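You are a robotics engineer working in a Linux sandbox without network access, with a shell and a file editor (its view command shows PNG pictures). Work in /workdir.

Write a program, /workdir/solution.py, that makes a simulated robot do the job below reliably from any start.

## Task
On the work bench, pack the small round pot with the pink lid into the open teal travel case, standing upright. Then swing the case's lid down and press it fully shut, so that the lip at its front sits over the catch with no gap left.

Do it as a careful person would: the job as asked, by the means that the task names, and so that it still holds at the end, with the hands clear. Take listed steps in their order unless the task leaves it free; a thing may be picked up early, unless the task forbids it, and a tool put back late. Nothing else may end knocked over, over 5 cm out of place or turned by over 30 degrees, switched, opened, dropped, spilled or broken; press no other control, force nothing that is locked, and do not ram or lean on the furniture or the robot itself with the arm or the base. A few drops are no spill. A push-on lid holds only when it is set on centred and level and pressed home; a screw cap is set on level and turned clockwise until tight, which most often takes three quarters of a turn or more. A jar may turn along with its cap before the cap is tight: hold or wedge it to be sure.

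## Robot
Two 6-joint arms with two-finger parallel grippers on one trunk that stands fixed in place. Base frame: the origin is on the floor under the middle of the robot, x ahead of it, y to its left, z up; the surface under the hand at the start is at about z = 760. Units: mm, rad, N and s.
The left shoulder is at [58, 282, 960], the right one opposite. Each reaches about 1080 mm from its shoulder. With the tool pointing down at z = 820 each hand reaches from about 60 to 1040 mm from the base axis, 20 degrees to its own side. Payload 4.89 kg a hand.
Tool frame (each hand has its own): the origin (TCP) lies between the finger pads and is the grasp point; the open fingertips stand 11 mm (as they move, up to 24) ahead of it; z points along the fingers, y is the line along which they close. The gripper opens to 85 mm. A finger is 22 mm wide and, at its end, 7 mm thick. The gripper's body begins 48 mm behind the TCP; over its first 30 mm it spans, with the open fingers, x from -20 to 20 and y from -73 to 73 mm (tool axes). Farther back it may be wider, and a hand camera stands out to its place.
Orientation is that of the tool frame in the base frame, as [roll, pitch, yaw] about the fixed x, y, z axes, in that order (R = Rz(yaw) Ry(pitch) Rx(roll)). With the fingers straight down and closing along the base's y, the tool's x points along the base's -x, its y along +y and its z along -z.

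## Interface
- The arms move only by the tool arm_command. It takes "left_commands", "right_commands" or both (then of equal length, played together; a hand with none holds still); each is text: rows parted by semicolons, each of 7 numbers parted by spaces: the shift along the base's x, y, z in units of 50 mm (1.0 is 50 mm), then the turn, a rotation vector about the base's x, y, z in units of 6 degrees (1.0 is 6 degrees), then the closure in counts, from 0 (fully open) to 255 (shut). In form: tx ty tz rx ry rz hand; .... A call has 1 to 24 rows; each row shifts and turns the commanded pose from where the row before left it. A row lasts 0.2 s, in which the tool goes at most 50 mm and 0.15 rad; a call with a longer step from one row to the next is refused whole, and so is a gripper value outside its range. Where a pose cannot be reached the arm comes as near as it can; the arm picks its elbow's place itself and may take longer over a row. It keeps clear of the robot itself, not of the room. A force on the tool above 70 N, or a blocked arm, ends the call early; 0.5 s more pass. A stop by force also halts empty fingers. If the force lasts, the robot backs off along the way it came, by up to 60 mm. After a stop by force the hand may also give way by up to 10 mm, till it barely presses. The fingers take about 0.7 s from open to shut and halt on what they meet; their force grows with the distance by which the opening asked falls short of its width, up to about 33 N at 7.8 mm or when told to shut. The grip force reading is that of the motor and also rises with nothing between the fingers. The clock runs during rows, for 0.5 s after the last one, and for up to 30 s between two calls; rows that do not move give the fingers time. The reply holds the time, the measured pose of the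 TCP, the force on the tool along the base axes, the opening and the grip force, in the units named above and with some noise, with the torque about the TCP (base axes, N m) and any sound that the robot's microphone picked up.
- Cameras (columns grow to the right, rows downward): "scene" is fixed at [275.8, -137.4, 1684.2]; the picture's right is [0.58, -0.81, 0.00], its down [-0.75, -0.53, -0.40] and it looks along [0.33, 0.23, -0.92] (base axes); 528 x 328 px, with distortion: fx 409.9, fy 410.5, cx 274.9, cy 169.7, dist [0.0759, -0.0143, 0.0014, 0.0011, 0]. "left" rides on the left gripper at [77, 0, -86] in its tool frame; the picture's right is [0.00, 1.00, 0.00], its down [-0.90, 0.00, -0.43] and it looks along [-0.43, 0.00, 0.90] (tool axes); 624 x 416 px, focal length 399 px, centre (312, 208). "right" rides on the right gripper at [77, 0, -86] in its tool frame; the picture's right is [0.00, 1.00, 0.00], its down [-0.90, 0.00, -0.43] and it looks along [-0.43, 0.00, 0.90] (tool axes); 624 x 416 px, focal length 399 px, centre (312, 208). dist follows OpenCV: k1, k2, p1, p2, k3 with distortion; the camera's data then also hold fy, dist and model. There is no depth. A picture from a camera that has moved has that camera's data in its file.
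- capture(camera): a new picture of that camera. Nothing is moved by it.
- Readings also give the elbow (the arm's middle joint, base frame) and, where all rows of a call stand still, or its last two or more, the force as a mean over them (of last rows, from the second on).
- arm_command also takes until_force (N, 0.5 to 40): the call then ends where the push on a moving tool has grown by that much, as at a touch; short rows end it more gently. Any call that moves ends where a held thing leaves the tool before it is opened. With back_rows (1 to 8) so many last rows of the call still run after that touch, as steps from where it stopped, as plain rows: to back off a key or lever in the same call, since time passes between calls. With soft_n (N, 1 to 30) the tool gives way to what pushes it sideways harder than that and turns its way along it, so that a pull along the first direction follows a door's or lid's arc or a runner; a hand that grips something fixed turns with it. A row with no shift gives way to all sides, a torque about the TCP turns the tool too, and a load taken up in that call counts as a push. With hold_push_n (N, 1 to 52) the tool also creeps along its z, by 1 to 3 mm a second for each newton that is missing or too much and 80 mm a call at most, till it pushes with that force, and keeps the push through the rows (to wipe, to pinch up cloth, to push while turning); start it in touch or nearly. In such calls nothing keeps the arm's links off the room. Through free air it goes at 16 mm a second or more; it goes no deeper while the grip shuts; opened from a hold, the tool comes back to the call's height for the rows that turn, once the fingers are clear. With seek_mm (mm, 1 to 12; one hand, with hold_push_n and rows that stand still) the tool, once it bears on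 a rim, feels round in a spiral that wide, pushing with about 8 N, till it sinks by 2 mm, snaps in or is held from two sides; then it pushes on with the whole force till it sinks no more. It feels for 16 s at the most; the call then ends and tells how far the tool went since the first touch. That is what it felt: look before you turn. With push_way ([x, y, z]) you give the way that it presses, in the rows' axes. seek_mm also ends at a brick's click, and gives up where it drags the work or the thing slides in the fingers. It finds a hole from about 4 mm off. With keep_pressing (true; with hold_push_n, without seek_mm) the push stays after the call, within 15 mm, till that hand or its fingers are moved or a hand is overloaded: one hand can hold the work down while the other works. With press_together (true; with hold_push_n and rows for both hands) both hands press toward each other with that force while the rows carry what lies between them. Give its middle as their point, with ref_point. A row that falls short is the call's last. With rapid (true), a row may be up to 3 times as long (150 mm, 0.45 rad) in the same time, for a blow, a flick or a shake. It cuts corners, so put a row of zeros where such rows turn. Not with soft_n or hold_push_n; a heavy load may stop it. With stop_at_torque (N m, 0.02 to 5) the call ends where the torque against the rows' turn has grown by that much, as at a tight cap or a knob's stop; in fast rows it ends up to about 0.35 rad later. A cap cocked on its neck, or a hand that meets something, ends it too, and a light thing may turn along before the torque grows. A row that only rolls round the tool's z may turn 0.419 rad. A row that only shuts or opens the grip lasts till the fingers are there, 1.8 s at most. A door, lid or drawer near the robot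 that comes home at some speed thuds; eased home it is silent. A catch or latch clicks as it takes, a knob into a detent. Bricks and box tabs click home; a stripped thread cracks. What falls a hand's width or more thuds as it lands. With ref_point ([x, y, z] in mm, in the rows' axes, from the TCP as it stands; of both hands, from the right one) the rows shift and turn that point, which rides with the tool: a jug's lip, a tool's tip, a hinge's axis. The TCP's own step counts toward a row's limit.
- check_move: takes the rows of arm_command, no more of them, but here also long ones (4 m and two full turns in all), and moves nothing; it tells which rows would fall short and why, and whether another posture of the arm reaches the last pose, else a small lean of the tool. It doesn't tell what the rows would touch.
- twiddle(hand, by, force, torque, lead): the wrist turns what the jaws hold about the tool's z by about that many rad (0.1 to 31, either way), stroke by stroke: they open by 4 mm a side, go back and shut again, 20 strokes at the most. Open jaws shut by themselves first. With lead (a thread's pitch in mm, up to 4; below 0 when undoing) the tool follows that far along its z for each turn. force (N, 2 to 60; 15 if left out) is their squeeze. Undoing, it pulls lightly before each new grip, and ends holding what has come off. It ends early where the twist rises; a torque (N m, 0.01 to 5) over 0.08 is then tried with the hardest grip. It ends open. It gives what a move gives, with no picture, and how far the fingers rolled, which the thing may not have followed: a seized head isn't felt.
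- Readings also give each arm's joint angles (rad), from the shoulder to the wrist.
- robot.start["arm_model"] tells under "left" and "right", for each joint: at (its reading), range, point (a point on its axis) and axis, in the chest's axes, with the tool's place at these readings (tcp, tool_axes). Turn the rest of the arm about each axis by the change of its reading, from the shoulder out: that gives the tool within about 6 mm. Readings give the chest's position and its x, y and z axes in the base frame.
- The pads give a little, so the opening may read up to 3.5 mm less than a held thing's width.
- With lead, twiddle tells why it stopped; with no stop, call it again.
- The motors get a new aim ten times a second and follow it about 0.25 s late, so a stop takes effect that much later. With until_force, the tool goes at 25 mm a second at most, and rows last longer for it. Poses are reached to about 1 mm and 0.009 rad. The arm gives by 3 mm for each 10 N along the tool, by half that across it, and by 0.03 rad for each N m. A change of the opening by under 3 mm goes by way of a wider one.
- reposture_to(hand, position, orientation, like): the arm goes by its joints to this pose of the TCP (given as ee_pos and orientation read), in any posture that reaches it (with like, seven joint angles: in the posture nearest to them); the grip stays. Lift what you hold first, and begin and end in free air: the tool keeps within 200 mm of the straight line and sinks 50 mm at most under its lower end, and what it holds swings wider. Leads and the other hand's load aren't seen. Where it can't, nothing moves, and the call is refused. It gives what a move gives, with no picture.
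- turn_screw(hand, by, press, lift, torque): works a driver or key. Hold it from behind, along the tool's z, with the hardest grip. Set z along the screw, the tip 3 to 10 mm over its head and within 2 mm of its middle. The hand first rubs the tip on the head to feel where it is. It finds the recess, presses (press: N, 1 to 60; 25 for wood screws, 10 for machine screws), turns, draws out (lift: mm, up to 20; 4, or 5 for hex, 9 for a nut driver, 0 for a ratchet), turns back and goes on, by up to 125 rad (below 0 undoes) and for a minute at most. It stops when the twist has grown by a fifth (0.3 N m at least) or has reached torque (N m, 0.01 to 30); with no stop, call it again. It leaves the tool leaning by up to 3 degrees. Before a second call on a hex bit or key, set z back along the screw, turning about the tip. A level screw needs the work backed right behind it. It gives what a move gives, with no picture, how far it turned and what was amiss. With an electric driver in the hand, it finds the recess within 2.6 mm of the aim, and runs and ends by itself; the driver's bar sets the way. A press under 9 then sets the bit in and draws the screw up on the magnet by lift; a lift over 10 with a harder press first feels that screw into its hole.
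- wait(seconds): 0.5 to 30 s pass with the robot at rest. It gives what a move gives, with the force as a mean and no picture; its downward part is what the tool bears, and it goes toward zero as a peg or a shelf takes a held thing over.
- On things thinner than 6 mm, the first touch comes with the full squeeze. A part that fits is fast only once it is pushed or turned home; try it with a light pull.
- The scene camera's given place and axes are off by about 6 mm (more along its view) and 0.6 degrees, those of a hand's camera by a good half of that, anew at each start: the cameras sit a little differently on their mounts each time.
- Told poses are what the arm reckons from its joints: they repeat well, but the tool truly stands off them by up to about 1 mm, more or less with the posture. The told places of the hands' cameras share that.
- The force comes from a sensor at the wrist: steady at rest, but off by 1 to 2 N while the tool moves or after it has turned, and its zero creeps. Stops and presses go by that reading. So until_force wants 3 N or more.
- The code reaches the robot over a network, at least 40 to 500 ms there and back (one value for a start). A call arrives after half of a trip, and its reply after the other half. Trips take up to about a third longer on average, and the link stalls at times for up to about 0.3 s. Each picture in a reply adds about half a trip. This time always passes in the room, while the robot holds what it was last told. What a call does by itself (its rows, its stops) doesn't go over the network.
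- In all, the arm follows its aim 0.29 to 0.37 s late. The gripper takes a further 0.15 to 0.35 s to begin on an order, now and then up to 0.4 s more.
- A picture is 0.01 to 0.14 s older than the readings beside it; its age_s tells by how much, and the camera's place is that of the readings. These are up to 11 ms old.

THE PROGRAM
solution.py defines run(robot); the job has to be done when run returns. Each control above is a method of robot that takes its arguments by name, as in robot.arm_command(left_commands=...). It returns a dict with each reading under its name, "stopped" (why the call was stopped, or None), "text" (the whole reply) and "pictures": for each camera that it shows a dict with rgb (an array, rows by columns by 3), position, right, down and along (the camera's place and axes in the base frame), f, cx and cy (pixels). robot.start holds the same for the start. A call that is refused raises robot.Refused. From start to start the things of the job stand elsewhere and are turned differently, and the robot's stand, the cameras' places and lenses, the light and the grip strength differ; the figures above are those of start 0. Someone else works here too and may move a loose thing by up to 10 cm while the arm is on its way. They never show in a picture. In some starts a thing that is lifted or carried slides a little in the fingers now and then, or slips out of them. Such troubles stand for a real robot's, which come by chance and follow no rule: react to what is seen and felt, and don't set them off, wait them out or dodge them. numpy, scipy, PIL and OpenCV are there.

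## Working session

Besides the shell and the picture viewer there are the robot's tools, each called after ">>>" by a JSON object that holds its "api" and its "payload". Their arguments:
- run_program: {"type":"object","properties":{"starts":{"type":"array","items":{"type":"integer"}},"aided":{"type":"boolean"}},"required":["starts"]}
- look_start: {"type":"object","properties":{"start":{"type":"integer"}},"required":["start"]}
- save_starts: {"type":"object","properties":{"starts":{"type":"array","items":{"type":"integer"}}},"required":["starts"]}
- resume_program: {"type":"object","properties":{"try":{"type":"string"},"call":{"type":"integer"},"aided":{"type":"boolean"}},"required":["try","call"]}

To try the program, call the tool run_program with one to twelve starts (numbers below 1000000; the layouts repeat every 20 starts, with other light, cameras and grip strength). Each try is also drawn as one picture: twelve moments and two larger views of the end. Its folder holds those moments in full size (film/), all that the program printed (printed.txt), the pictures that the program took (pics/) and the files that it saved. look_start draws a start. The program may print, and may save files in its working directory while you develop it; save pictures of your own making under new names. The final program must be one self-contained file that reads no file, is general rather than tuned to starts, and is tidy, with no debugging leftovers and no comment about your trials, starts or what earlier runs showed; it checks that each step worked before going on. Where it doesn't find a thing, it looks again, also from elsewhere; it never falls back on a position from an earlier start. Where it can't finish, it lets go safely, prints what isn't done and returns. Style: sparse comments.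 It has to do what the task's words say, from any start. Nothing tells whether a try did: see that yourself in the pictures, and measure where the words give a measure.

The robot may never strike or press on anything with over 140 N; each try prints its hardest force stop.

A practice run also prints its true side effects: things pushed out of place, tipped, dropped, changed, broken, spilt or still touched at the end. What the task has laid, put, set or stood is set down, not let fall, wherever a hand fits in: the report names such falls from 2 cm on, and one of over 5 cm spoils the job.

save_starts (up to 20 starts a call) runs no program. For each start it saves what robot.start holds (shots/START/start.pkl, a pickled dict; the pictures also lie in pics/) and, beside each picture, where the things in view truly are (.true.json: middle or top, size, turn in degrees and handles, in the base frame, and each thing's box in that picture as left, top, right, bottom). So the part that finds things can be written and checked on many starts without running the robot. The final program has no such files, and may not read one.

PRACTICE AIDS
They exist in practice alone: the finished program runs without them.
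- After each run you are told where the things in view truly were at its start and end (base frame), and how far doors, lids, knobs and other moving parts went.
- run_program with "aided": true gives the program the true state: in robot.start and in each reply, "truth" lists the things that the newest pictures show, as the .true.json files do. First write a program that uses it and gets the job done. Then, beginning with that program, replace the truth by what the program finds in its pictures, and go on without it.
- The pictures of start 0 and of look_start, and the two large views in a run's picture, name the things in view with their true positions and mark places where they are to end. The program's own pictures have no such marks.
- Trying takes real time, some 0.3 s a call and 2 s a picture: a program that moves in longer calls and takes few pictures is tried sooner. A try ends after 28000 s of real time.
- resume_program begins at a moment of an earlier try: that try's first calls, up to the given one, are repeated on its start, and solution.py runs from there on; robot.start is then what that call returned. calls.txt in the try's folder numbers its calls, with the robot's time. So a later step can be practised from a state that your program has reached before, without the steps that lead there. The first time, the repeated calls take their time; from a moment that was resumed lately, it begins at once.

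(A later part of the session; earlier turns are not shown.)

View /workdir/dev/extra.png

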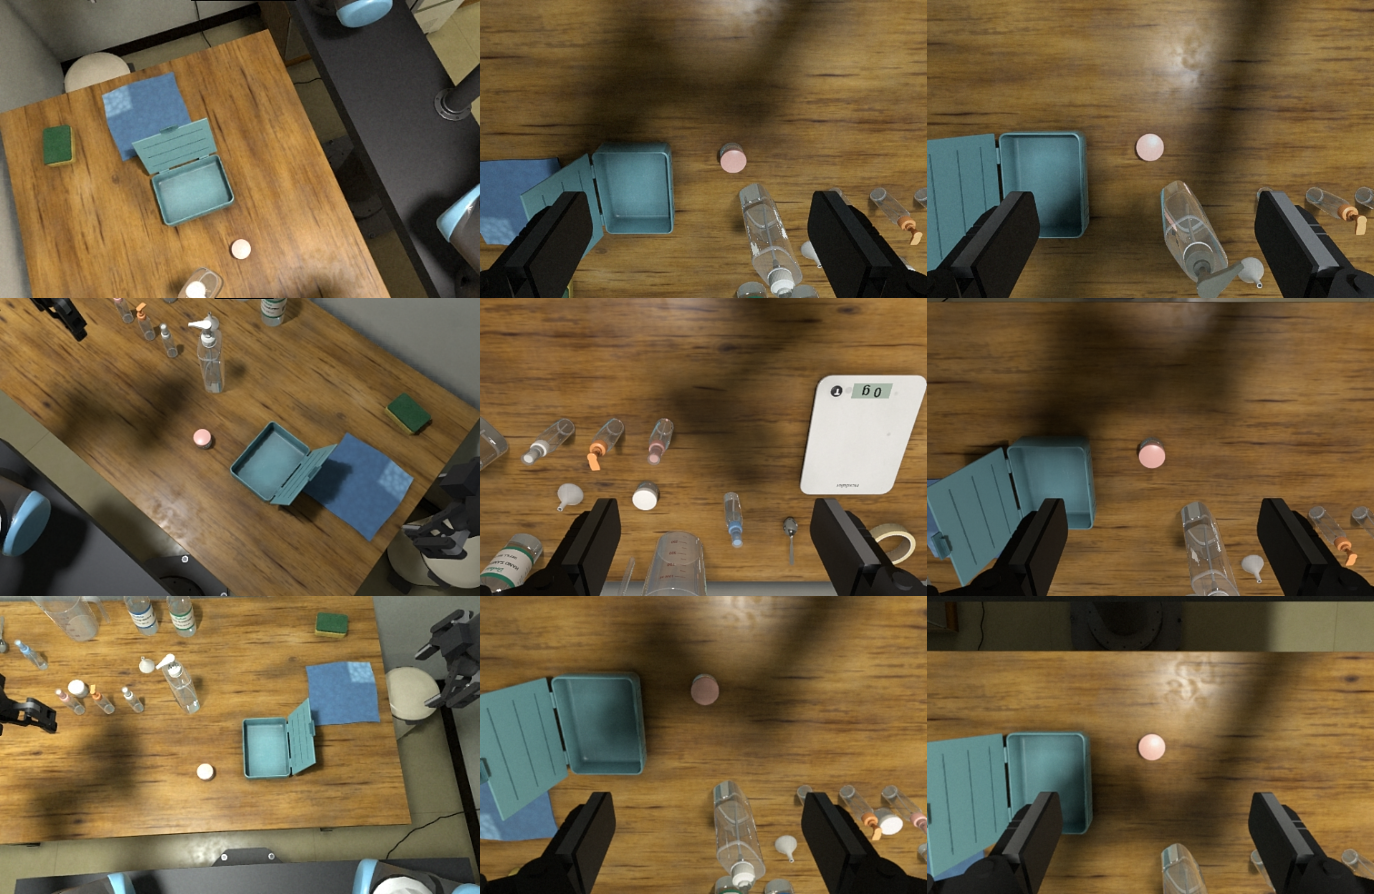

